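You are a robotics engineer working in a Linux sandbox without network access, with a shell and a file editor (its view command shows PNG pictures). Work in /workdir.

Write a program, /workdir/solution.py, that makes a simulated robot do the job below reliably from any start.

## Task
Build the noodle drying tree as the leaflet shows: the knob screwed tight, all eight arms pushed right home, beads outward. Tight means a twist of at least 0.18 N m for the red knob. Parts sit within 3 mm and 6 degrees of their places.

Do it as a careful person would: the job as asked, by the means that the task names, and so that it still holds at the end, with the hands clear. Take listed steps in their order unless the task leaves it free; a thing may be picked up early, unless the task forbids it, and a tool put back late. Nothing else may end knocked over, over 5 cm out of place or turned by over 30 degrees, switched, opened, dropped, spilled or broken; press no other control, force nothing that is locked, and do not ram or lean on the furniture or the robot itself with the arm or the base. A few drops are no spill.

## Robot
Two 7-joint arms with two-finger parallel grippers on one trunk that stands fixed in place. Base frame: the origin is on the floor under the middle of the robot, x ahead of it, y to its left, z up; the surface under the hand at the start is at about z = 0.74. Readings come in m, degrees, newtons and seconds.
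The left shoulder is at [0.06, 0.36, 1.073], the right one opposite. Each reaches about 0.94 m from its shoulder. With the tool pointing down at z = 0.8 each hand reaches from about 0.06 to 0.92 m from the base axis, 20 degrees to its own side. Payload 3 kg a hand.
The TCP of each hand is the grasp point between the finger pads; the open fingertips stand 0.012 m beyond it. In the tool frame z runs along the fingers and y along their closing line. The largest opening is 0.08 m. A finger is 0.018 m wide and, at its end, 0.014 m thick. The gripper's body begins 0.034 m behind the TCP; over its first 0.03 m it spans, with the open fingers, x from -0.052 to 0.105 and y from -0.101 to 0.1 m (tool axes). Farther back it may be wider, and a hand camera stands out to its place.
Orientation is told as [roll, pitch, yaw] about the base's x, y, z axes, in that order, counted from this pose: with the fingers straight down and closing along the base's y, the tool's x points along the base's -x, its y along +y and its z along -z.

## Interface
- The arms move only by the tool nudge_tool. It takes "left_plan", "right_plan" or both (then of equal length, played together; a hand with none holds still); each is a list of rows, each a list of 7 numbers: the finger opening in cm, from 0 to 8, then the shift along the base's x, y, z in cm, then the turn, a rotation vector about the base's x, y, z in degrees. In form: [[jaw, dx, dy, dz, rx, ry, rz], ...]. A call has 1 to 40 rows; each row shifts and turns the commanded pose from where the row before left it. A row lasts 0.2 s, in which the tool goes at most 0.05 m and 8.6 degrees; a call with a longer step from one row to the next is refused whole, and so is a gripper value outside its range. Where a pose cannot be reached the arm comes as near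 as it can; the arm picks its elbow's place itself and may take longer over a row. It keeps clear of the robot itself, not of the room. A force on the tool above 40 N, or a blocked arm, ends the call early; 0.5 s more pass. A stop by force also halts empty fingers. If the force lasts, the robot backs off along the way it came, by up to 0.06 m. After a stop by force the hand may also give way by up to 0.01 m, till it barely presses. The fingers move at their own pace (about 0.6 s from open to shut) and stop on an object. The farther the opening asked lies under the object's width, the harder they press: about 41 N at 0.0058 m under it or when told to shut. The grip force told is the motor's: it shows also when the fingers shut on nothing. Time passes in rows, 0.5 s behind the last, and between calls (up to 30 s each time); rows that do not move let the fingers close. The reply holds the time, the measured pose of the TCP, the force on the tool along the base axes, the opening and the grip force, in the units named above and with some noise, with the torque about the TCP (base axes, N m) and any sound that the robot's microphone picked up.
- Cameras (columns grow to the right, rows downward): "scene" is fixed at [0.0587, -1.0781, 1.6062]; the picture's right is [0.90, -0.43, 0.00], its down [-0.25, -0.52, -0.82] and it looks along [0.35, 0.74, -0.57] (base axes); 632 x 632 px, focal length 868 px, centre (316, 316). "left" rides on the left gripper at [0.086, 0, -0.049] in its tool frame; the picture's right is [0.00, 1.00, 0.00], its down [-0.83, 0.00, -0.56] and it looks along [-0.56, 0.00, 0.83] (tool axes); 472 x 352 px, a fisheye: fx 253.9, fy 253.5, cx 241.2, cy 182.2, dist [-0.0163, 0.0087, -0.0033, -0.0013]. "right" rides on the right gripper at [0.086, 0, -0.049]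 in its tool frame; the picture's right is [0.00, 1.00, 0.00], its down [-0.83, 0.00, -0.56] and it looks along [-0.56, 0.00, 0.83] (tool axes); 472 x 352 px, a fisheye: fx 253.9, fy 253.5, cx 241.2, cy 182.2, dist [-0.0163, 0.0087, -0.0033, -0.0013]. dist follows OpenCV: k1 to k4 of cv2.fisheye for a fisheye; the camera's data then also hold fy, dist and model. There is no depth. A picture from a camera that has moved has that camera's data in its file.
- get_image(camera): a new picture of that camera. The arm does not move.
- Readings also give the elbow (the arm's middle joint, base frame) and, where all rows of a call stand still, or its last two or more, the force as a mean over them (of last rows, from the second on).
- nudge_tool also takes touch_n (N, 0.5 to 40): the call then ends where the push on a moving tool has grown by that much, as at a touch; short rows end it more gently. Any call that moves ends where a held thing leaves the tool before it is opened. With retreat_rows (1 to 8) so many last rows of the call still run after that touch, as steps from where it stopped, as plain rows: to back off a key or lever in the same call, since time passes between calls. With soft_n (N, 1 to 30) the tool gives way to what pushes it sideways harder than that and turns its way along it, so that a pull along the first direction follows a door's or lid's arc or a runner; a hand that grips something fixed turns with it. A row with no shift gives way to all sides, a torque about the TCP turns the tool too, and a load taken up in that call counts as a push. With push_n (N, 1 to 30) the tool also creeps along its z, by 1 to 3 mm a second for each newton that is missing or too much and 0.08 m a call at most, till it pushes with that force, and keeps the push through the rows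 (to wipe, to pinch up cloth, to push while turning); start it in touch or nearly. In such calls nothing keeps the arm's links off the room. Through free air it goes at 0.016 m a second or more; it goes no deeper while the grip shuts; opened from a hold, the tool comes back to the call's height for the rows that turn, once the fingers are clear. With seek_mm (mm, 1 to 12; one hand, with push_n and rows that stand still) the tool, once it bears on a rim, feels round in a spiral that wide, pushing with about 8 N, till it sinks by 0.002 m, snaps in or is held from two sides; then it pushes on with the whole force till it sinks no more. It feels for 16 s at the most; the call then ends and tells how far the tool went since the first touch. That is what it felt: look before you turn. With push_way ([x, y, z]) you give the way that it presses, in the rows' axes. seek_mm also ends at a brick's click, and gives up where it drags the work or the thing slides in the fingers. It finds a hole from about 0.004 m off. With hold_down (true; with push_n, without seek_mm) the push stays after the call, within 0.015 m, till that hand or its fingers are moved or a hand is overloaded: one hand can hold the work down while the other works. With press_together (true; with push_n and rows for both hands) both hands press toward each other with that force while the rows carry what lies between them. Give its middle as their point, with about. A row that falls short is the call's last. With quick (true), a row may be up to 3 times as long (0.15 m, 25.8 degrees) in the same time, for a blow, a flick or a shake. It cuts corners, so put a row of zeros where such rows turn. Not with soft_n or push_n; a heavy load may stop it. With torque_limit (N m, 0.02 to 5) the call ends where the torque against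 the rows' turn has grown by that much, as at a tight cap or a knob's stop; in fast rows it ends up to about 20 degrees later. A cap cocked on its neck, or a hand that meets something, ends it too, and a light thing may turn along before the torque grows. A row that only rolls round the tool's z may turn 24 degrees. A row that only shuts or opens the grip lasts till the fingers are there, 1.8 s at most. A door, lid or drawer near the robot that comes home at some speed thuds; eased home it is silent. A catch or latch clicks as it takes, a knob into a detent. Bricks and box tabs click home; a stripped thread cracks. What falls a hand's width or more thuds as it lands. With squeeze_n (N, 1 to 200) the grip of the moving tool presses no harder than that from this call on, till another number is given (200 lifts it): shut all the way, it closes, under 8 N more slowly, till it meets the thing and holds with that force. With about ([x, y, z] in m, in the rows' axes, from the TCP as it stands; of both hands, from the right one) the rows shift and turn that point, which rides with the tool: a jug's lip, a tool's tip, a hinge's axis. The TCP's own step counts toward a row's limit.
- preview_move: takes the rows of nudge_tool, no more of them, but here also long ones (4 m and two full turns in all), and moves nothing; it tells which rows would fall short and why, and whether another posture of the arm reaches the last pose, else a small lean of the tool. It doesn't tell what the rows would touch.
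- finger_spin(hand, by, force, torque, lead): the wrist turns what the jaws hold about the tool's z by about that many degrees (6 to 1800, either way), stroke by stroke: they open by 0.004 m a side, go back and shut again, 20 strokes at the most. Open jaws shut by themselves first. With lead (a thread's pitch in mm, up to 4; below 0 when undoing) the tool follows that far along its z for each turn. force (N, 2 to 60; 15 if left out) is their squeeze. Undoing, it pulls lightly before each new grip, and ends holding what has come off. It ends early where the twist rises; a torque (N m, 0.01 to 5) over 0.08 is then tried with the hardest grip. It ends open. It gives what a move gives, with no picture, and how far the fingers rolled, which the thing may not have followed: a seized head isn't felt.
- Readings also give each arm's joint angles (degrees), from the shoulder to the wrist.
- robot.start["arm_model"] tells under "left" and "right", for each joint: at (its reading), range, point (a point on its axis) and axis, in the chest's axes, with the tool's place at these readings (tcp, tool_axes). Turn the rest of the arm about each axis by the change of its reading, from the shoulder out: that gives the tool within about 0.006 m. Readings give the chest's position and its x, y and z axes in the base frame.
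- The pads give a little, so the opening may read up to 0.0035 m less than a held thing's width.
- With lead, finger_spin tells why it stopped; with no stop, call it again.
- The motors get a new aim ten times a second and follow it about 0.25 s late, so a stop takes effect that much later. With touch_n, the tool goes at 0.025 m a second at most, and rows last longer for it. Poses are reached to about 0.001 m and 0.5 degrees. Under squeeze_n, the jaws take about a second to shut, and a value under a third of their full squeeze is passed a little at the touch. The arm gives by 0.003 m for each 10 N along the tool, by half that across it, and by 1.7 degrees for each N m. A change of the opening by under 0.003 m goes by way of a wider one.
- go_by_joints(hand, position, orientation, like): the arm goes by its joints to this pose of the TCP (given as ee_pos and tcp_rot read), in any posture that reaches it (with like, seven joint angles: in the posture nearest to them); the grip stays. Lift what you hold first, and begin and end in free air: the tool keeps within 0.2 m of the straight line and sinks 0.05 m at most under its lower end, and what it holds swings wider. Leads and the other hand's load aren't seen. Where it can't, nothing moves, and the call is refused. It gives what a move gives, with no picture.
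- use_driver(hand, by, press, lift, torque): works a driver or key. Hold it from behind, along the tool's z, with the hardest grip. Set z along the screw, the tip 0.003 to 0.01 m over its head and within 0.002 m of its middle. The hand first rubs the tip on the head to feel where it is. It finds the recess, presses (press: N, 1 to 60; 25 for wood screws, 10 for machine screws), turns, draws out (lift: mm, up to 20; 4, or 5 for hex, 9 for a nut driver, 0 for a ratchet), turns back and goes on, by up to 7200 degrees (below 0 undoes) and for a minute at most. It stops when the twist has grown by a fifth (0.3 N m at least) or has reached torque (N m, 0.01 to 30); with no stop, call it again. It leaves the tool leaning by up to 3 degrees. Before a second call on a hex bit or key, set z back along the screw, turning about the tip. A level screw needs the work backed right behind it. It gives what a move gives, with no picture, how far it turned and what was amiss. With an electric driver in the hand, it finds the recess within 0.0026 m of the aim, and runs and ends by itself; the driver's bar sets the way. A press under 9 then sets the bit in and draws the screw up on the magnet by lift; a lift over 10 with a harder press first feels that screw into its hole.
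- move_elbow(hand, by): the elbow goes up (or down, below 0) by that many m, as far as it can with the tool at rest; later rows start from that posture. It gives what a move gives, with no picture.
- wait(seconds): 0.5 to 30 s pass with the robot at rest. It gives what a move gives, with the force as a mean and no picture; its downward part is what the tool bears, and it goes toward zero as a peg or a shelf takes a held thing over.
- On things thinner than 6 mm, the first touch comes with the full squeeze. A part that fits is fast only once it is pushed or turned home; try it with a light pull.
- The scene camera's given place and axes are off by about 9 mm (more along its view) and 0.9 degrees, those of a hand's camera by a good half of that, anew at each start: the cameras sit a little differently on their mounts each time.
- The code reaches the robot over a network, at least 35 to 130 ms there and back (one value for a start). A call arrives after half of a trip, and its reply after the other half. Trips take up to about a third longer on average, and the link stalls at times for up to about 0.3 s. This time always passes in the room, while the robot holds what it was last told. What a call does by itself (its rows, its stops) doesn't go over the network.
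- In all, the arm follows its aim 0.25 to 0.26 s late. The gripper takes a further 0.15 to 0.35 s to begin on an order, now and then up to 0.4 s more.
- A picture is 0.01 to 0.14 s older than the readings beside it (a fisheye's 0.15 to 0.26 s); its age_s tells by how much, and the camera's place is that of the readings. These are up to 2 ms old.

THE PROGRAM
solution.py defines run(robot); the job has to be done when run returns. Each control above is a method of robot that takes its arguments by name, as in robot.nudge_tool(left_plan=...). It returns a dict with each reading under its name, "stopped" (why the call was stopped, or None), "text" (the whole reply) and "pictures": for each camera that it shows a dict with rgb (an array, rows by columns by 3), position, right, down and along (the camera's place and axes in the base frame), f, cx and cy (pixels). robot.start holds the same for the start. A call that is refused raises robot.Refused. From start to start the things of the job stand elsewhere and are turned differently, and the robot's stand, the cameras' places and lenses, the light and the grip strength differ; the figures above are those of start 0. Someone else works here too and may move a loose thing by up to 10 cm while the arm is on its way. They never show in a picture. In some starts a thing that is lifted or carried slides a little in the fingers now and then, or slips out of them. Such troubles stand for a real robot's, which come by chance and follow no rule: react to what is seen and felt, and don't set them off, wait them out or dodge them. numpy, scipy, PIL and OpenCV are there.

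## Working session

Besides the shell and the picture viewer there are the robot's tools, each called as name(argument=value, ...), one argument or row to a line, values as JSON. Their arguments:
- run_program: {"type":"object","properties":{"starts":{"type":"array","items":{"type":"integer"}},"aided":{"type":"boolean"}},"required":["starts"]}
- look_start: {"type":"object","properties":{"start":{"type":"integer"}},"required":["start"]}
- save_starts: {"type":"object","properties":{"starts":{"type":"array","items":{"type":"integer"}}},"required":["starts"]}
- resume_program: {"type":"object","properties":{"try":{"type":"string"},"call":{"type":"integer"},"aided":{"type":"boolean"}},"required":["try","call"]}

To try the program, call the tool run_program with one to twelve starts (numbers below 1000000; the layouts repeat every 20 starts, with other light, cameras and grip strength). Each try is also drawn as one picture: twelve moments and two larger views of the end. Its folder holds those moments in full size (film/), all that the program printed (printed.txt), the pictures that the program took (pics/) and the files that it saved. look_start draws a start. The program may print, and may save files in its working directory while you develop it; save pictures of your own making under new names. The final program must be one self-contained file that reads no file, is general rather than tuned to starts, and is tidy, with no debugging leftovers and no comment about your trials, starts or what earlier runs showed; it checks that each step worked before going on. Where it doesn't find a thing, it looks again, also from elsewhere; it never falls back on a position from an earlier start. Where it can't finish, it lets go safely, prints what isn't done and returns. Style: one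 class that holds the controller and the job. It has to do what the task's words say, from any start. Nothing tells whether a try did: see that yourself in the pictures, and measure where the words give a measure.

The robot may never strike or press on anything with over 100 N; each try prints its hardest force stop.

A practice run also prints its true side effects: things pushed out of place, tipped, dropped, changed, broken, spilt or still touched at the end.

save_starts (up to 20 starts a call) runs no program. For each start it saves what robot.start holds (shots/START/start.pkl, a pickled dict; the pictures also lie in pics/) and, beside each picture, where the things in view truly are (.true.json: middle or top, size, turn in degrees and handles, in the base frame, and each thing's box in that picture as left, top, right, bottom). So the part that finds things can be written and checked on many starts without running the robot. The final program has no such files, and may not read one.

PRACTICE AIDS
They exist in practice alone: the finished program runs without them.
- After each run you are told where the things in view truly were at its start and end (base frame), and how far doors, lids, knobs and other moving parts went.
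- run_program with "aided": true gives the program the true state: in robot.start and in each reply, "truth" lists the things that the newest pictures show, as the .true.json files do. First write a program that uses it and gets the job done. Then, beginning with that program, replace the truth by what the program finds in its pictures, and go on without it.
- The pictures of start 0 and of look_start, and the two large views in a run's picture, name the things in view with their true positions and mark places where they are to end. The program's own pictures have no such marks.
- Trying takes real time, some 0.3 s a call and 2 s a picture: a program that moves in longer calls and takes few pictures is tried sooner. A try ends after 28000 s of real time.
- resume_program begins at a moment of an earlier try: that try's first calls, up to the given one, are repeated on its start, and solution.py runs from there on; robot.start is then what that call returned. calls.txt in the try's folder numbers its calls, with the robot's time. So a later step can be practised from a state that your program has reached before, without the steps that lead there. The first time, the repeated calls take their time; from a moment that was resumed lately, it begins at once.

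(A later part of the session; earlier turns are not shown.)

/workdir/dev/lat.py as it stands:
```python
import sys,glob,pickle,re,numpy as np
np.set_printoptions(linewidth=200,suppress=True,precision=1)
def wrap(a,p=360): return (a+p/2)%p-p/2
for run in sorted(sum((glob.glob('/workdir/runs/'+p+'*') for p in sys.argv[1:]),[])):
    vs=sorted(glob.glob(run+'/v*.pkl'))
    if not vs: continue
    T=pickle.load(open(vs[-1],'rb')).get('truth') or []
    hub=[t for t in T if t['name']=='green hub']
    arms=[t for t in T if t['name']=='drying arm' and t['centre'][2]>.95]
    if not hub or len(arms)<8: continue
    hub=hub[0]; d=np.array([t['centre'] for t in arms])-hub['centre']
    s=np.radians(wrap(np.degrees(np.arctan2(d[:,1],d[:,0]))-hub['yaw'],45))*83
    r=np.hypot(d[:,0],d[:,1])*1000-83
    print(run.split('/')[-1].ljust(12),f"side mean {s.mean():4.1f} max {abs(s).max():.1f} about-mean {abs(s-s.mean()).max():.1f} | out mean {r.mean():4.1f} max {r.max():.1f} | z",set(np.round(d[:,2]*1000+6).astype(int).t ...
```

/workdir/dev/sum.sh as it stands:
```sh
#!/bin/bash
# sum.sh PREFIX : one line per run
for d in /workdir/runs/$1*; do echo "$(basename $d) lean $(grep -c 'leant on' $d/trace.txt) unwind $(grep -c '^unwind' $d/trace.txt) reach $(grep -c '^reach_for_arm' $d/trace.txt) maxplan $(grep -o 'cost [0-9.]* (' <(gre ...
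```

run_program(
  starts=[86,69,70,71,73,74,75,76,77,78,79],
  aided=true,
)

```text
start 86: the program ran to its end; ended at 1149 s after 574 calls; force stops 0; side effects: none; picture: runs/047_start86/film.png
truly, at the start (base frame, m): marble foot middle [0.74, 0.014, 0.767], turned 51.0 degrees; square post middle [0.81, 0.291, 0.752], turned 58.0 degrees; green hub middle [0.524, -0.003, 0.759], turned 135.0 degrees; drying arm middle [0.637, 0.357, 0.763], turned -108.0 degrees; drying arm middle [0.624, 0.319, 0.763], turned -108.0 degrees; drying arm middle [0.613, 0.283, 0.763], turned -108.0 degrees; drying arm middle [0.601, 0.247, 0.763], turned -108.0 degrees; drying arm middle [0.512, -0.214, 0.763], turned -82.0 degrees; drying arm middle [0.517, -0.254, 0.763], turned -82.0 degrees; drying arm middle [0.523, -0.291, 0.763], turned -82.0 degrees; drying arm middle [0.528, -0.327, 0.763], turned -82.0 degrees; red knob middle [0.6, -0.404, 0.757], turned 51.0 degrees; notched rest middle [0.526, -0.271, 0.751], turned -82.0 degrees; notched rest middle [0.625, 0.3, 0.751], turned -108.0 degrees; leaflet middle [0.998, -0.096, 0.873], turned -88.0 degrees
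truly, at the end (base frame, m): marble foot middle [0.74, 0.014, 0.767], turned 51.0 degrees; square post middle [0.741, 0.014, 0.88], turned 51.0 degrees; green hub middle [0.74, 0.014, 0.969], turned 52.0 degrees; drying arm middle [0.657, 0.004, 0.961], turned 97.0 degrees; drying arm middle [0.73, 0.097, 0.961], turned 6.0 degrees; drying arm middle [0.688, -0.051, 0.961], turned 141.0 degrees; drying arm middle [0.792, 0.079, 0.961], turned -39.0 degrees; drying arm middle [0.823, 0.024, 0.961], turned -80.0 degrees; drying arm middle [0.805, -0.038, 0.961], turned -132.0 degrees; drying arm middle [0.75, -0.068, 0.961], turned -174.0 degrees; drying arm middle [0.675, 0.066, 0.961], turned 52.0 degrees; red knob middle [0.741, 0.014, 1.005], turned -6.0 degrees
The drying tree is built.

start 69: the program ran to its end; ended at 1070 s after 519 calls; force stops 0; side effects: none; picture: runs/047_start69/film.png
truly, at the start (base frame, m): marble foot middle [0.58, 0.023, 0.767], turned 120.0 degrees; square post middle [0.648, 0.275, 0.752], turned 77.0 degrees; green hub middle [0.603, -0.257, 0.759], turned 60.0 degrees; drying arm middle [0.418, 0.335, 0.763], turned -82.0 degrees; drying arm middle [0.424, 0.296, 0.763], turned -82.0 degrees; drying arm middle [0.43, 0.258, 0.763], turned -82.0 degrees; drying arm middle [0.435, 0.22, 0.763], turned -82.0 degrees; drying arm middle [0.368, -0.157, 0.763], turned -71.0 degrees; drying arm middle [0.381, -0.194, 0.763], turned -71.0 degrees; drying arm middle [0.394, -0.23, 0.763], turned -71.0 degrees; drying arm middle [0.406, -0.264, 0.763], turned -71.0 degrees; red knob middle [0.579, -0.431, 0.757], turned 50.0 degrees; leaflet middle [0.821, -0.027, 0.873], turned -93.0 degrees;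 notched rest middle [0.433, 0.279, 0.751], turned -82.0 degrees; notched rest middle [0.393, -0.209, 0.751], turned -71.0 degrees
truly, at the end (base frame, m): marble foot middle [0.58, 0.023, 0.767], turned 120.0 degrees; square post middle [0.58, 0.023, 0.88], turned 30.0 degrees; green hub middle [0.579, 0.023, 0.969], turned 30.0 degrees; drying arm middle [0.652, 0.065, 0.961], turned -60.0 degrees; drying arm middle [0.601, 0.104, 0.961], turned -15.0 degrees; drying arm middle [0.558, -0.057, 0.961], turned 164.0 degrees; drying arm middle [0.538, 0.095, 0.961], turned 29.0 degrees; drying arm middle [0.499, 0.046, 0.961], turned 75.0 degrees; drying arm middle [0.621, -0.049, 0.961], turned -151.0 degrees; drying arm middle [0.507, -0.018, 0.961], turned 119.0 degrees; drying arm middle [0.66, 0.001, 0.961], turned -107.0 degrees; red knob middle [0.58, 0.023, 1.005], turned 60.0 degrees
The drying tree is built.

start 70: the program ran to its end; ended at 1215 s after 596 calls; force stops 0; side effects: none; picture: runs/047_start70/film.png
truly, at the start (base frame, m): marble foot middle [0.755, -0.096, 0.767], turned -84.0 degrees; square post middle [0.817, 0.129, 0.752], turned 100.0 degrees; green hub middle [0.847, -0.302, 0.759], turned 76.0 degrees; drying arm middle [0.657, 0.311, 0.763], turned -91.0 degrees; drying arm middle [0.656, 0.271, 0.763], turned -91.0 degrees; drying arm middle [0.656, 0.233, 0.763], turned -91.0 degrees; drying arm middle [0.655, 0.195, 0.763], turned -91.0 degrees; drying arm middle [0.683, -0.298, 0.763], turned -81.0 degrees; drying arm middle [0.689, -0.338, 0.763], turned -81.0 degrees; drying arm middle [0.695, -0.375, 0.763], turned -81.0 degrees; drying arm middle [0.701, -0.411, 0.763], turned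 -81.0 degrees; red knob middle [0.682, -0.497, 0.757], turned -74.0 degrees; notched rest middle [0.698, -0.355, 0.751], turned -81.0 degrees; notched rest middle [0.662, 0.253, 0.751], turned -91.0 degrees
truly, at the end (base frame, m): marble foot middle [0.755, -0.096, 0.767], turned -84.0 degrees; square post middle [0.755, -0.096, 0.88], turned 6.0 degrees; green hub middle [0.755, -0.097, 0.969], turned 96.0 degrees; drying arm middle [0.807, -0.031, 0.961], turned -35.0 degrees; drying arm middle [0.702, -0.161, 0.961], turned 140.0 degrees; drying arm middle [0.672, -0.107, 0.961], turned 97.0 degrees; drying arm middle [0.838, -0.088, 0.961], turned -88.0 degrees; drying arm middle [0.69, -0.044, 0.961], turned 51.0 degrees; drying arm middle [0.765, -0.179, 0.961], turned -174.0 degrees; drying arm middle [0.747, -0.014, 0.961], turned 6.0 degrees; drying arm middle [0.82, -0.149, 0.961], turned -131.0 degrees; red knob middle [0.755, -0.096, 1.005], turned -83.0 degrees
The drying tree is built.

start 71: the program ran to its end; ended at 1052 s after 541 calls; force stops 0; side effects: none; picture: runs/047_start71/film.png
truly, at the start (base frame, m): marble foot middle [0.582, -0.014, 0.767], turned 51.0 degrees; square post middle [0.688, 0.29, 0.752], turned 99.0 degrees; green hub middle [0.673, -0.22, 0.759], turned -96.0 degrees; drying arm middle [0.474, 0.315, 0.763], turned -51.0 degrees; drying arm middle [0.499, 0.285, 0.763], turned -51.0 degrees; drying arm middle [0.523, 0.255, 0.763], turned -51.0 degrees; drying arm middle [0.548, 0.226, 0.763], turned -51.0 degrees; drying arm middle [0.462, -0.265, 0.763], turned -71.0 degrees; drying arm middle [0.475, -0.303, 0.763], turned -71.0 degrees; drying arm middle [0.487, -0.339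, 0.763], turned -71.0 degrees; drying arm middle [0.499, -0.373, 0.763], turned -71.0 degrees; red knob middle [0.8, -0.42, 0.757], turned -67.0 degrees; notched rest middle [0.486, -0.318, 0.751], turned -71.0 degrees; notched rest middle [0.515, 0.275, 0.751], turned -51.0 degrees; leaflet middle [0.895, -0.092, 0.873], turned -86.0 degrees
truly, at the end (base frame, m): marble foot middle [0.582, -0.014, 0.767], turned 51.0 degrees; square post middle [0.582, -0.014, 0.88], turned -129.0 degrees; green hub middle [0.582, -0.014, 0.969], turned -129.0 degrees; drying arm middle [0.499, -0.023, 0.961], turned 96.0 degrees; drying arm middle [0.529, -0.078, 0.961], turned 140.0 degrees; drying arm middle [0.665, -0.006, 0.961], turned -84.0 degrees; drying arm middle [0.634, 0.051, 0.961], turned -39.0 degrees; drying arm middle [0.591, -0.097, 0.961], turned -173.0 degrees; drying arm middle [0.517, 0.039, 0.961], turned 51.0 degrees; drying arm middle [0.646, -0.067, 0.961], turned -129.0 degrees; drying arm middle [0.574, 0.069, 0.961], turned 6.0 degrees; red knob middle [0.582, -0.014, 1.005], turned -125.0 degrees; notched rest middle [0.486, -0.316, 0.751], turned -71.0 degrees
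The drying tree is built.

start 73: the program did not end by itself; ended at 66 s after 54 calls; force stops 0; side effects: none; picture: runs/047_start73/film.png
truly, at the start (base frame, m): marble foot middle [0.596, -0.109, 0.767], turned 45.0 degrees; square post middle [0.642, 0.132, 0.752], turned 127.0 degrees; green hub middle [0.487, -0.491, 0.759], turned -102.0 degrees; drying arm middle [0.382, 0.296, 0.763], turned -81.0 degrees; drying arm middle [0.388, 0.257, 0.763], turned -81.0 degrees; drying arm middle [0.393, 0.22, 0.763], turned -81.0 degrees; drying arm middle [0.399, 0.182, 0.763], turned -81.0 degrees; drying arm middle [0.489, -0.272, 0.763], turned -90.0 degrees; drying arm middle [0.489, -0.312, 0.763], turned -90.0 degrees; drying arm middle [0.489, -0.35, 0.763], turned -90.0 degrees; drying arm middle [0.489, -0.386, 0.763], turned -90.0 degrees; red knob middle [0.76, -0.443, 0.757], turned 178.0 degrees; notched rest middle [0.495, -0.33, 0.751], turned -90.0 degrees; leaflet middle [0.891, -0.011, 0.873], turned -107.0 degrees; notched rest middle [0.396, 0.24, 0.751], turned -81.0 degrees
truly, at the end (base frame, m): marble foot middle [0.596, -0.109, 0.767], turned 45.0 degrees; square post middle [0.642, 0.132, 0.752], turned 127.0 degrees; green hub middle [0.487, -0.491, 0.759], turned -102.0 degrees; drying arm middle [0.382, 0.296, 0.763], turned -81.0 degrees; drying arm middle [0.388, 0.257, 0.763], turned -81.0 degrees; drying arm middle [0.393, 0.22, 0.763], turned -81.0 degrees; drying arm middle [0.399, 0.182, 0.763], turned -81.0 degrees; drying arm middle [0.489, -0.272, 0.763], turned -90.0 degrees; drying arm middle [0.489, -0.312, 0.763], turned -90.0 degrees; drying arm middle [0.489, -0.35, 0.763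], turned -90.0 degrees; drying arm middle [0.489, -0.386, 0.763], turned -90.0 degrees; red knob middle [0.76, -0.443, 0.757], turned 178.0 degrees; notched rest middle [0.495, -0.33, 0.751], turned -90.0 degrees; leaflet middle [0.891, -0.011, 0.873], turned -107.0 degrees; notched rest middle [0.396, 0.24, 0.751], turned -81.0 degrees

start 74: the program ran to its end; ended at 1095 s after 551 calls; force stops 0; side effects: none; picture: runs/047_start74/film.png
truly, at the start (base frame, m): marble foot middle [0.444, 0.059, 0.767], turned -96.0 degrees; square post middle [0.679, 0.176, 0.752], turned 118.0 degrees; green hub middle [0.591, -0.185, 0.759], turned 72.0 degrees; drying arm middle [0.478, 0.33, 0.763], turned -71.0 degrees; drying arm middle [0.491, 0.293, 0.763], turned -71.0 degrees; drying arm middle [0.503, 0.257, 0.763], turned -71.0 degrees; drying arm middle [0.515, 0.221, 0.763], turned -71.0 degrees; drying arm middle [0.409, -0.1, 0.763], turned -69.0 degrees; drying arm middle [0.424, -0.137, 0.763], turned -69.0 degrees; drying arm middle [0.437, -0.173, 0.763], turned -69.0 degrees; drying arm middle [0.451, -0.207, 0.763], turned -69.0 degrees; red knob middle [0.516, -0.363, 0.757], turned -35.0 degrees; notched rest middle [0.502, 0.277, 0.751], turned -71.0 degrees; notched rest middle [0.436, -0.152, 0.751], turned -69.0 degrees; leaflet middle [0.91, -0.057, 0.873], turned -97.0 degrees
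truly, at the end (base frame, m): marble foot middle [0.444, 0.059, 0.767], turned -96.0 degrees; square post middle [0.443, 0.06, 0.88], turned -96.0 degrees; green hub middle [0.443, 0.059, 0.969], turned 85.0 degrees; drying arm middle [0.451, 0.142, 0.961], turned -5.0 degrees; drying arm middle [0.496, -0.005, 0.961], turned -141.0 degrees; drying arm middle [0.526, 0.051, 0.961], turned -96.0 degrees; drying arm middle [0.507, 0.113, 0.961], turned -50.0 degrees; drying arm middle [0.39, 0.123, 0.961], turned 40.0 degrees; drying arm middle [0.36, 0.068, 0.961], turned 84.0 degrees; drying arm middle [0.379, 0.006, 0.961], turned 129.0 degrees; drying arm middle [0.436, -0.024, 0.961], turned 175.0 degrees; red knob middle [0.444, 0.06, 1.005], turned -60.0 degrees
The drying tree is built.

start 75: the program ran to its end; ended at 975 s after 503 calls; force stops 0; side effects: none; picture: runs/047_start75/film.png
truly, at the start (base frame, m): marble foot middle [0.534, 0.018, 0.767], turned -153.0 degrees; square post middle [0.727, 0.267, 0.752], turned 81.0 degrees; green hub middle [0.659, -0.234, 0.759], turned 63.0 degrees; drying arm middle [0.428, 0.304, 0.763], turned -66.0 degrees; drying arm middle [0.444, 0.267, 0.763], turned -66.0 degrees; drying arm middle [0.46, 0.233, 0.763], turned -66.0 degrees; drying arm middle [0.475, 0.198, 0.763], turned -66.0 degrees; drying arm middle [0.462, -0.294, 0.763], turned -101.0 degrees; drying arm middle [0.454, -0.333, 0.763], turned -101.0 degrees; drying arm middle [0.447, -0.37, 0.763], turned -101.0 degrees; drying arm middle [0.441, -0.406, 0.763], turned -101.0 degrees; red knob middle [0.679, -0.38, 0.757], turned 170.0 degrees; notched rest middle [0.457, 0.253, 0.751], turned -66.0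 degrees; notched rest middle [0.457, -0.352, 0.751], turned -101.0 degrees
truly, at the end (base frame, m): marble foot middle [0.534, 0.018, 0.767], turned -153.0 degrees; square post middle [0.534, 0.018, 0.88], turned -153.0 degrees; green hub middle [0.533, 0.018, 0.969], turned 27.0 degrees; drying arm middle [0.508, -0.062, 0.961], turned 163.0 degrees; drying arm middle [0.459, -0.02, 0.961], turned 117.0 degrees; drying arm middle [0.607, 0.056, 0.961], turned -63.0 degrees; drying arm middle [0.559, 0.097, 0.961], turned -18.0 degrees; drying arm middle [0.571, -0.056, 0.961], turned -152.0 degrees; drying arm middle [0.496, 0.092, 0.961], turned 27.0 degrees; drying arm middle [0.613, -0.007, 0.961], turned -108.0 degrees; drying arm middle [0.454, 0.043, 0.961], turned 73.0 degrees; red knob middle [0.534, 0.018, 1.005], turned -177.0 degrees; notched rest middle [0.457, -0.353, 0.751], turned -101.0 degrees
The drying tree is built.

start 76: the program ran to its end; ended at 980 s after 498 calls; force stops 0; side effects: none; picture: runs/047_start76/film.png
truly, at the start (base frame, m): marble foot middle [0.446, 0.014, 0.767], turned -114.0 degrees; square post middle [0.659, 0.204, 0.752], turned 103.0 degrees; green hub middle [0.598, -0.262, 0.759], turned -104.0 degrees; drying arm middle [0.53, 0.323, 0.763], turned -112.0 degrees; drying arm middle [0.514, 0.286, 0.763], turned -112.0 degrees; drying arm middle [0.5, 0.251, 0.763], turned -112.0 degrees; drying arm middle [0.486, 0.216, 0.763], turned -112.0 degrees; drying arm middle [0.459, -0.26, 0.763], turned -105.0 degrees; drying arm middle [0.449, -0.298, 0.763], turned -105.0 degrees; drying arm middle [0.439, -0.335, 0.763], turned -105.0 degrees; drying arm middle [0.43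, -0.37, 0.763], turned -105.0 degrees; red knob middle [0.589, -0.353, 0.757], turned 72.0 degrees; notched rest middle [0.513, 0.267, 0.751], turned -112.0 degrees; leaflet middle [0.869, -0.075, 0.873], turned -97.0 degrees; notched rest middle [0.45, -0.317, 0.751], turned -105.0 degrees
truly, at the end (base frame, m): marble foot middle [0.446, 0.014, 0.767], turned -114.0 degrees; square post middle [0.446, 0.014, 0.88], turned -114.0 degrees; green hub middle [0.446, 0.014, 0.969], turned -114.0 degrees; drying arm middle [0.368, -0.015, 0.961], turned 111.0 degrees; drying arm middle [0.411, -0.061, 0.961], turned 154.0 degrees; drying arm middle [0.521, -0.021, 0.961], turned -116.0 degrees; drying arm middle [0.481, 0.09, 0.961], turned -25.0 degrees; drying arm middle [0.37, 0.049, 0.961], turned 66.0 degrees; drying arm middle [0.417, 0.092, 0.961], turned 20.0 degrees; drying arm middle [0.476, -0.063, 0.961], turned -160.0 degrees; drying arm middle [0.524, 0.043, 0.961], turned -69.0 degrees; red knob middle [0.446, 0.014, 1.005], turned 28.0 degrees; notched rest middle [0.45, -0.317, 0.751], turned -105.0 degrees
The drying tree is built.

start 77: the program ran to its end; ended at 1104 s after 549 calls; force stops 0; side effects: none; picture: runs/047_start77/film.png
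truly, at the start (base frame, m): marble foot middle [0.48, -0.082, 0.767], turned -107.0 degrees; square post middle [0.591, 0.237, 0.752], turned 108.0 degrees; green hub middle [0.78, -0.433, 0.759], turned 4.0 degrees; drying arm middle [0.443, 0.255, 0.763], turned -103.0 degrees; drying arm middle [0.434, 0.216, 0.763], turned -103.0 degrees; drying arm middle [0.425, 0.179, 0.763], turned -103.0 degrees; drying arm middle [0.416, 0.142, 0.763], turned -103.0 degrees; drying arm middle [0.463, -0.268, 0.763], turned -117.0 degrees; drying arm middle [0.445, -0.303, 0.763], turned -117.0 degrees; drying arm middle [0.427, -0.337, 0.763], turned -117.0 degrees; drying arm middle [0.411, -0.369, 0.763], turned -117.0 degrees; red knob middle [0.547, -0.479, 0.757], turned 95.0 degrees; leaflet middle [0.801, -0.001, 0.873], turned -78.0 degrees; notched rest middle [0.442, -0.322, 0.751], turned -117.0 degrees; notched rest middle [0.436, 0.197, 0.751], turned -103.0 degrees; mixing basin middle [0.935, 0.38, 0.783], turned -90.0 degrees
truly, at the end (base frame, m): marble foot middle [0.48, -0.082, 0.767], turned -107.0 degrees; square post middle [0.481, -0.081, 0.88], turned -107.0 degrees; green hub middle [0.481, -0.081, 0.969], turned -17.0 degrees; drying arm middle [0.554, -0.042, 0.961], turned -61.0 degrees; drying arm middle [0.457, -0.161, 0.961], turned 163.0 degrees; drying arm middle [0.407, -0.121, 0.961], turned 118.0 degrees; drying arm middle [0.504, -0.002, 0.961], turned -17.0 degrees; drying arm middle [0.52, -0.155, 0.961], turned -151.0 degrees; drying arm middle [0.56, -0.105, 0.961], turned -107.0 degrees; drying arm middle [0.401, -0.058, 0.961], turned 73.0 degrees; drying arm middle [0.441, -0.008, 0.961], turned 29.0 degrees; red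 knob middle [0.481, -0.081, 1.005], turned 58.0 degrees; notched rest middle [0.442, -0.321, 0.751], turned -117.0 degrees
The drying tree is built.

start 78: the program ran to its end; ended at 1104 s after 578 calls; force stops 0; side effects: none; picture: runs/047_start78/film.png
truly, at the start (base frame, m): marble foot middle [0.448, -0.058, 0.767], turned -92.0 degrees; square post middle [0.557, 0.224, 0.752], turned 79.0 degrees; green hub middle [0.575, -0.262, 0.759], turned -126.0 degrees; drying arm middle [0.336, 0.208, 0.763], turned -72.0 degrees; drying arm middle [0.348, 0.17, 0.763], turned -72.0 degrees; drying arm middle [0.36, 0.134, 0.763], turned -72.0 degrees; drying arm middle [0.372, 0.098, 0.763], turned -72.0 degrees; drying arm middle [0.378, -0.286, 0.763], turned -105.0 degrees; drying arm middle [0.368, -0.325, 0.763], turned -105.0 degrees; drying arm middle [0.358, -0.361, 0.763], turned -105.0 degrees; drying arm middle [0.349, -0.396, 0.763], turned -105.0 degrees; red knob middle [0.641, -0.447, 0.757], turned -118.0 degrees; notched rest middle [0.359, 0.155, 0.751], turned -72.0 degrees; notched rest middle [0.369, -0.344, 0.751], turned -105.0 degrees; leaflet middle [0.824, -0.087, 0.873], turned -84.0 degrees; mixing basin middle [0.835, 0.38, 0.783], turned -90.0 degrees
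truly, at the end (base frame, m): marble foot middle [0.448, -0.058, 0.767], turned -92.0 degrees; square post middle [0.448, -0.058, 0.88], turned -92.0 degrees; green hub middle [0.448, -0.058, 0.969], turned -92.0 degrees; drying arm middle [0.452, 0.026, 0.961], turned -2.0 degrees; drying arm middle [0.51, -0.002, 0.961], turned -48.0 degrees; drying arm middle [0.505, -0.119, 0.961], turned -138.0 degrees; drying arm middle [0.365, -0.054, 0.961], turned 87.0 degrees; drying arm middle [0.387, -0.114, 0.961], turned 134.0 degrees; drying arm middle [0.532, -0.062, 0.961], turned -93.0 degrees; drying arm middle [0.392, 0.003, 0.961], turned 42.0 degrees; drying arm middle [0.446, -0.141, 0.961], turned 180.0 degrees; red knob middle [0.448, -0.058, 1.005], turned -139.0 degrees; notched rest middle [0.369, -0.344, 0.751], turned -105.0 degrees
The drying tree is built.

start 79: the program ran to its end; ended at 1034 s after 519 calls; force stops 0; side effects: none; picture: runs/047_start79/film.png
truly, at the start (base frame, m): marble foot middle [0.514, -0.116, 0.767], turned 149.0 degrees; square post middle [0.585, 0.251, 0.752], turned 86.0 degrees; green hub middle [0.642, -0.32, 0.759], turned -97.0 degrees; drying arm middle [0.46, 0.248, 0.763], turned -124.0 degrees; drying arm middle [0.438, 0.215, 0.763], turned -124.0 degrees; drying arm middle [0.417, 0.184, 0.763], turned -124.0 degrees; drying arm middle [0.395, 0.152, 0.763], turned -124.0 degrees; drying arm middle [0.319, -0.28, 0.763], turned -86.0 degrees; drying arm middle [0.321, -0.32, 0.763], turned -86.0 degrees; drying arm middle [0.324, -0.358, 0.763], turned -86.0 degrees; drying arm middle [0.327, -0.394, 0.763], turned -86.0 degrees; red knob middle [0.717, -0.399, 0.757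], turned -20.0 degrees; notched rest middle [0.433, 0.197, 0.751], turned -124.0 degrees; leaflet middle [0.844, -0.008, 0.873], turned -85.0 degrees; notched rest middle [0.329, -0.337, 0.751], turned -86.0 degrees; mixing basin middle [0.885, 0.43, 0.783], turned -90.0 degrees
truly, at the end (base frame, m): marble foot middle [0.514, -0.116, 0.767], turned 149.0 degrees; square post middle [0.514, -0.116, 0.88], turned -121.0 degrees; green hub middle [0.514, -0.116, 0.969], turned -121.0 degrees; drying arm middle [0.586, -0.158, 0.961], turned -120.0 degrees; drying arm middle [0.595, -0.095, 0.961], turned -76.0 degrees; drying arm middle [0.442, -0.074, 0.961], turned 59.0 degrees; drying arm middle [0.433, -0.136, 0.961], turned 104.0 degrees; drying arm middle [0.472, -0.187, 0.961], turned 150.0 degrees; drying arm middle [0.557, -0.044, 0.961], turned -32.0 degrees; drying arm middle [0.534, -0.196, 0.961], turned -166.0 degrees; drying arm middle [0.494, -0.035, 0.961], turned 14.0 degrees; red knob middle [0.514, -0.116, 1.005], turned -69.0 degrees; notched rest middle [0.329, -0.337, 0.751], turned -86.0 degrees
The drying tree is built.
```

```bash
cd /workdir; ls runs | tail -15; ls runs/047_start73; tail -20 runs/047_start73/printed.txt; tail -30 runs/047_start73/trace.txt; tail -8 runs/047_start73/calls.txt
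```

```text
046_start66
046_start67
046_start68
046_start72
047_start69
047_start70
047_start71
047_start73
047_start74
047_start75
047_start76
047_start77
047_start78
047_start79
047_start86
calls.txt
film
film.png
pics
printed.txt
solution.py
step0000.pkl
step0000.pkl.state
trace.txt
v001.pkl
v002.pkl
v003.pkl
v004.pkl
v005.pkl
v006.pkl
v007.pkl
v008.pkl
v009.pkl
v010.pkl
v011.pkl
v012.pkl
  #10 picture 2 left 
  #12 t13 nudge_ l n12 p[ 359.4  500.7 1140.3] F[-0.7, -0.1, -0.8] w0.0801 q[ -7 -43 -14 146 -10  76 -15]   
  #14 t15 nudge_ r n7 p[ 418.8 -328.2 1107.8] F[0.4, -0.7, -0.6] w0.0802 q[  2 -22   2 133   2  88   3]   
  #16 picture 3 right 
  #18 t19 nudge_ r n9 p[ 642.  -218.7 1111.4] F[-0.4, 0.3, -0.3] w0.0802 q[ 6 14  8 93  1 83 14]   
  #20 picture 4 right 
candidates foot [0.9  0.41 0.27 0.26 0.24 0.24 0.24 0.23] (0.4s)
candidates post [0.53 0.42 0.31 0.23] (0.3s)
candidates hub [0.94] (0.1s)
candidates knob [0.88] (0.1s)
candidates arm [0.96 0.93 0.9  0.86 0.83 0.83 0.76 0.72 0.42 0.4 ] (0.2s)
map_scenery 992 (0.0s)
  #22 t23 nudge_ r n6 p[ 633.9 -275.5  979.1] F[0.6, -0.6, 0.5] w0.0802 q[ 3 22  5 99  1 78  8]   
  #24 picture 5 right 
  #26 t28 nudge_ r n15 p[ 595.  -182.6  877.7] F[0.5, 0.2, -0.2] w0.0802 q[  4  20   8 126  54  41  58]   
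  #28 picture 6 right 
  #30 t38 nudge_ r n38 p[551.4 -86.4 903.2] F[0.5, 0.5, 0.0] w0.0802 q[  11   21   28  121  -56   57 -104]   
  #32 picture 7 right 
  #34 t41 nudge_ r n10 p[ 605.5 -121.   900.1] F[-0.2, -0.3, -0.1] w0.0802 q[  -8   25   32  116  -12   45 -105]   
  #36 picture 8 right 
  #38 t46 nudge_ r n14 p[595.7 -59.4 904.1] F[-0.1, -0.8, -0.3] w0.0802 q[ 32  28   6 106 -42  62   3]   
  #40 picture 9 right 
  #42 t50 nudge_ r n7 p[506.4  33.1 977.2] F[-0.8, -0.4, -0.2] w0.0802 q[29 26 15 95 -7 80  1]   
  #44 picture 10 right 
  #46 t55 nudge_ r n17 p[ 360.6 -500.7 1141.5] F[0.1, 0.8, -0.3] w0.0802 q[ -6 -44 -15 146 -11  77 -15]   
  #48 t60 nudge_ l n20 p[ 445.4 -185.   978.9] F[0.3, 0.5, -0.3] w0.0801 q[ 41  42  24  72 -20  90 -10]   
  #50 picture 11 left 
  #52 t65 nudge_ l n15 p[ 524.3 -128.   876.4] F[-0.5, -0.3, -0.6] w0.0801 q[ 33  35  21 105 -66  47 -66]   
  #54 picture 12 left 
route_costs l n10 worst 72.2 cost 130.3 (0.4s)
47 54.9 s preview_move
48 59.6 s nudge_tool
49 60.7 s wait
50 60.8 s get_image
51 61.0 s preview_move
52 64.6 s nudge_tool
53 65.7 s wait
54 65.7 s get_image
```

```bash
cd /workdir; dev/sum.sh 047; python3 dev/lat.py 047; wc -l src/*.py; cat dev/final.sh; cat dev/mk.sh
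```

```text
047_start69 lean 0 unwind 3 reach 1 maxplan 0.6 maxroute 11.6 setbacks 0
047_start70 lean 0 unwind 2 reach 4 maxplan 7.6 maxroute 1293.5 setbacks 0
047_start71 lean 0 unwind 1 reach 2 maxplan 0.8 maxroute 631.2 setbacks 0
047_start73 lean 0 unwind 0 reach 0 maxplan  maxroute 72.2 setbacks 0
047_start74 lean 0 unwind 1 reach 2 maxplan  maxroute 41.0 setbacks 0
047_start75 lean 0 unwind 0 reach 0 maxplan  maxroute  setbacks 0
047_start76 lean 0 unwind 1 reach 0 maxplan  maxroute  setbacks 0
047_start77 lean 0 unwind 1 reach 2 maxplan 0.6 maxroute  setbacks 0
047_start78 lean 0 unwind 1 reach 3 maxplan 0.7 maxroute 53.1 setbacks 0
047_start79 lean 0 unwind 2 reach 1 maxplan 0.5 maxroute 120.1 setbacks 0
047_start86 lean 0 unwind 0 reach 2 maxplan 6.5 maxroute 925.7 setbacks 0
047_start69  side mean -0.3 max 1.5 about-mean 1.2 | out mean  0.4 max 1.2 | z {-2}
047_start70  side mean  0.3 max 1.4 about-mean 1.2 | out mean  0.4 max 1.0 | z {-2}
047_start71  side mean -0.3 max 0.9 about-mean 0.8 | out mean  0.4 max 0.9 | z {-2}
047_start74  side mean -0.5 max 1.7 about-mean 1.2 | out mean  0.3 max 0.7 | z {-2}
047_start75  side mean  0.3 max 0.9 about-mean 0.9 | out mean  0.2 max 0.8 | z {-2}
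047_start76  side mean -0.9 max 1.5 about-mean 1.3 | out mean  0.1 max 0.7 | z {-2}
047_start77  side mean  0.6 max 1.4 about-mean 0.9 | out mean  0.2 max 1.1 | z {-2}
047_start78  side mean -0.6 max 1.3 about-mean 1.5 | out mean  0.4 max 1.1 | z {-2}
047_start79  side mean  0.4 max 1.1 about-mean 0.7 | out mean  0.3 max 0.9 | z {-2}
047_start86  side mean -0.6 max 1.0 about-mean 0.5 | out mean  0.3 max 0.6 | z {-2}
  247 src/a_geom.py
  365 src/b_vision.py
  556 src/c_class.py
  548 src/d_job.py
 1716 total
#!/bin/bash
cd /workdir; cat src/a_geom.py src/b_vision.py src/c_class.py src/d_job.py > solution.py
printf '\n\ndef run(robot):\n    TreeBuilder(robot).build()\n' >> solution.py
python3 -c "import solution" && rm -rf __pycache__ && wc -l solution.py
#!/bin/bash
cd /workdir; cat src/a_geom.py src/b_vision.py src/c_class.py $(ls src/d_*.py 2>/dev/null) dev/hooks.py dev/$1.py > solution.py; python3 -c "exec(open('/workdir/solution.py').read().split('# ---- development hooks')[0])"
```

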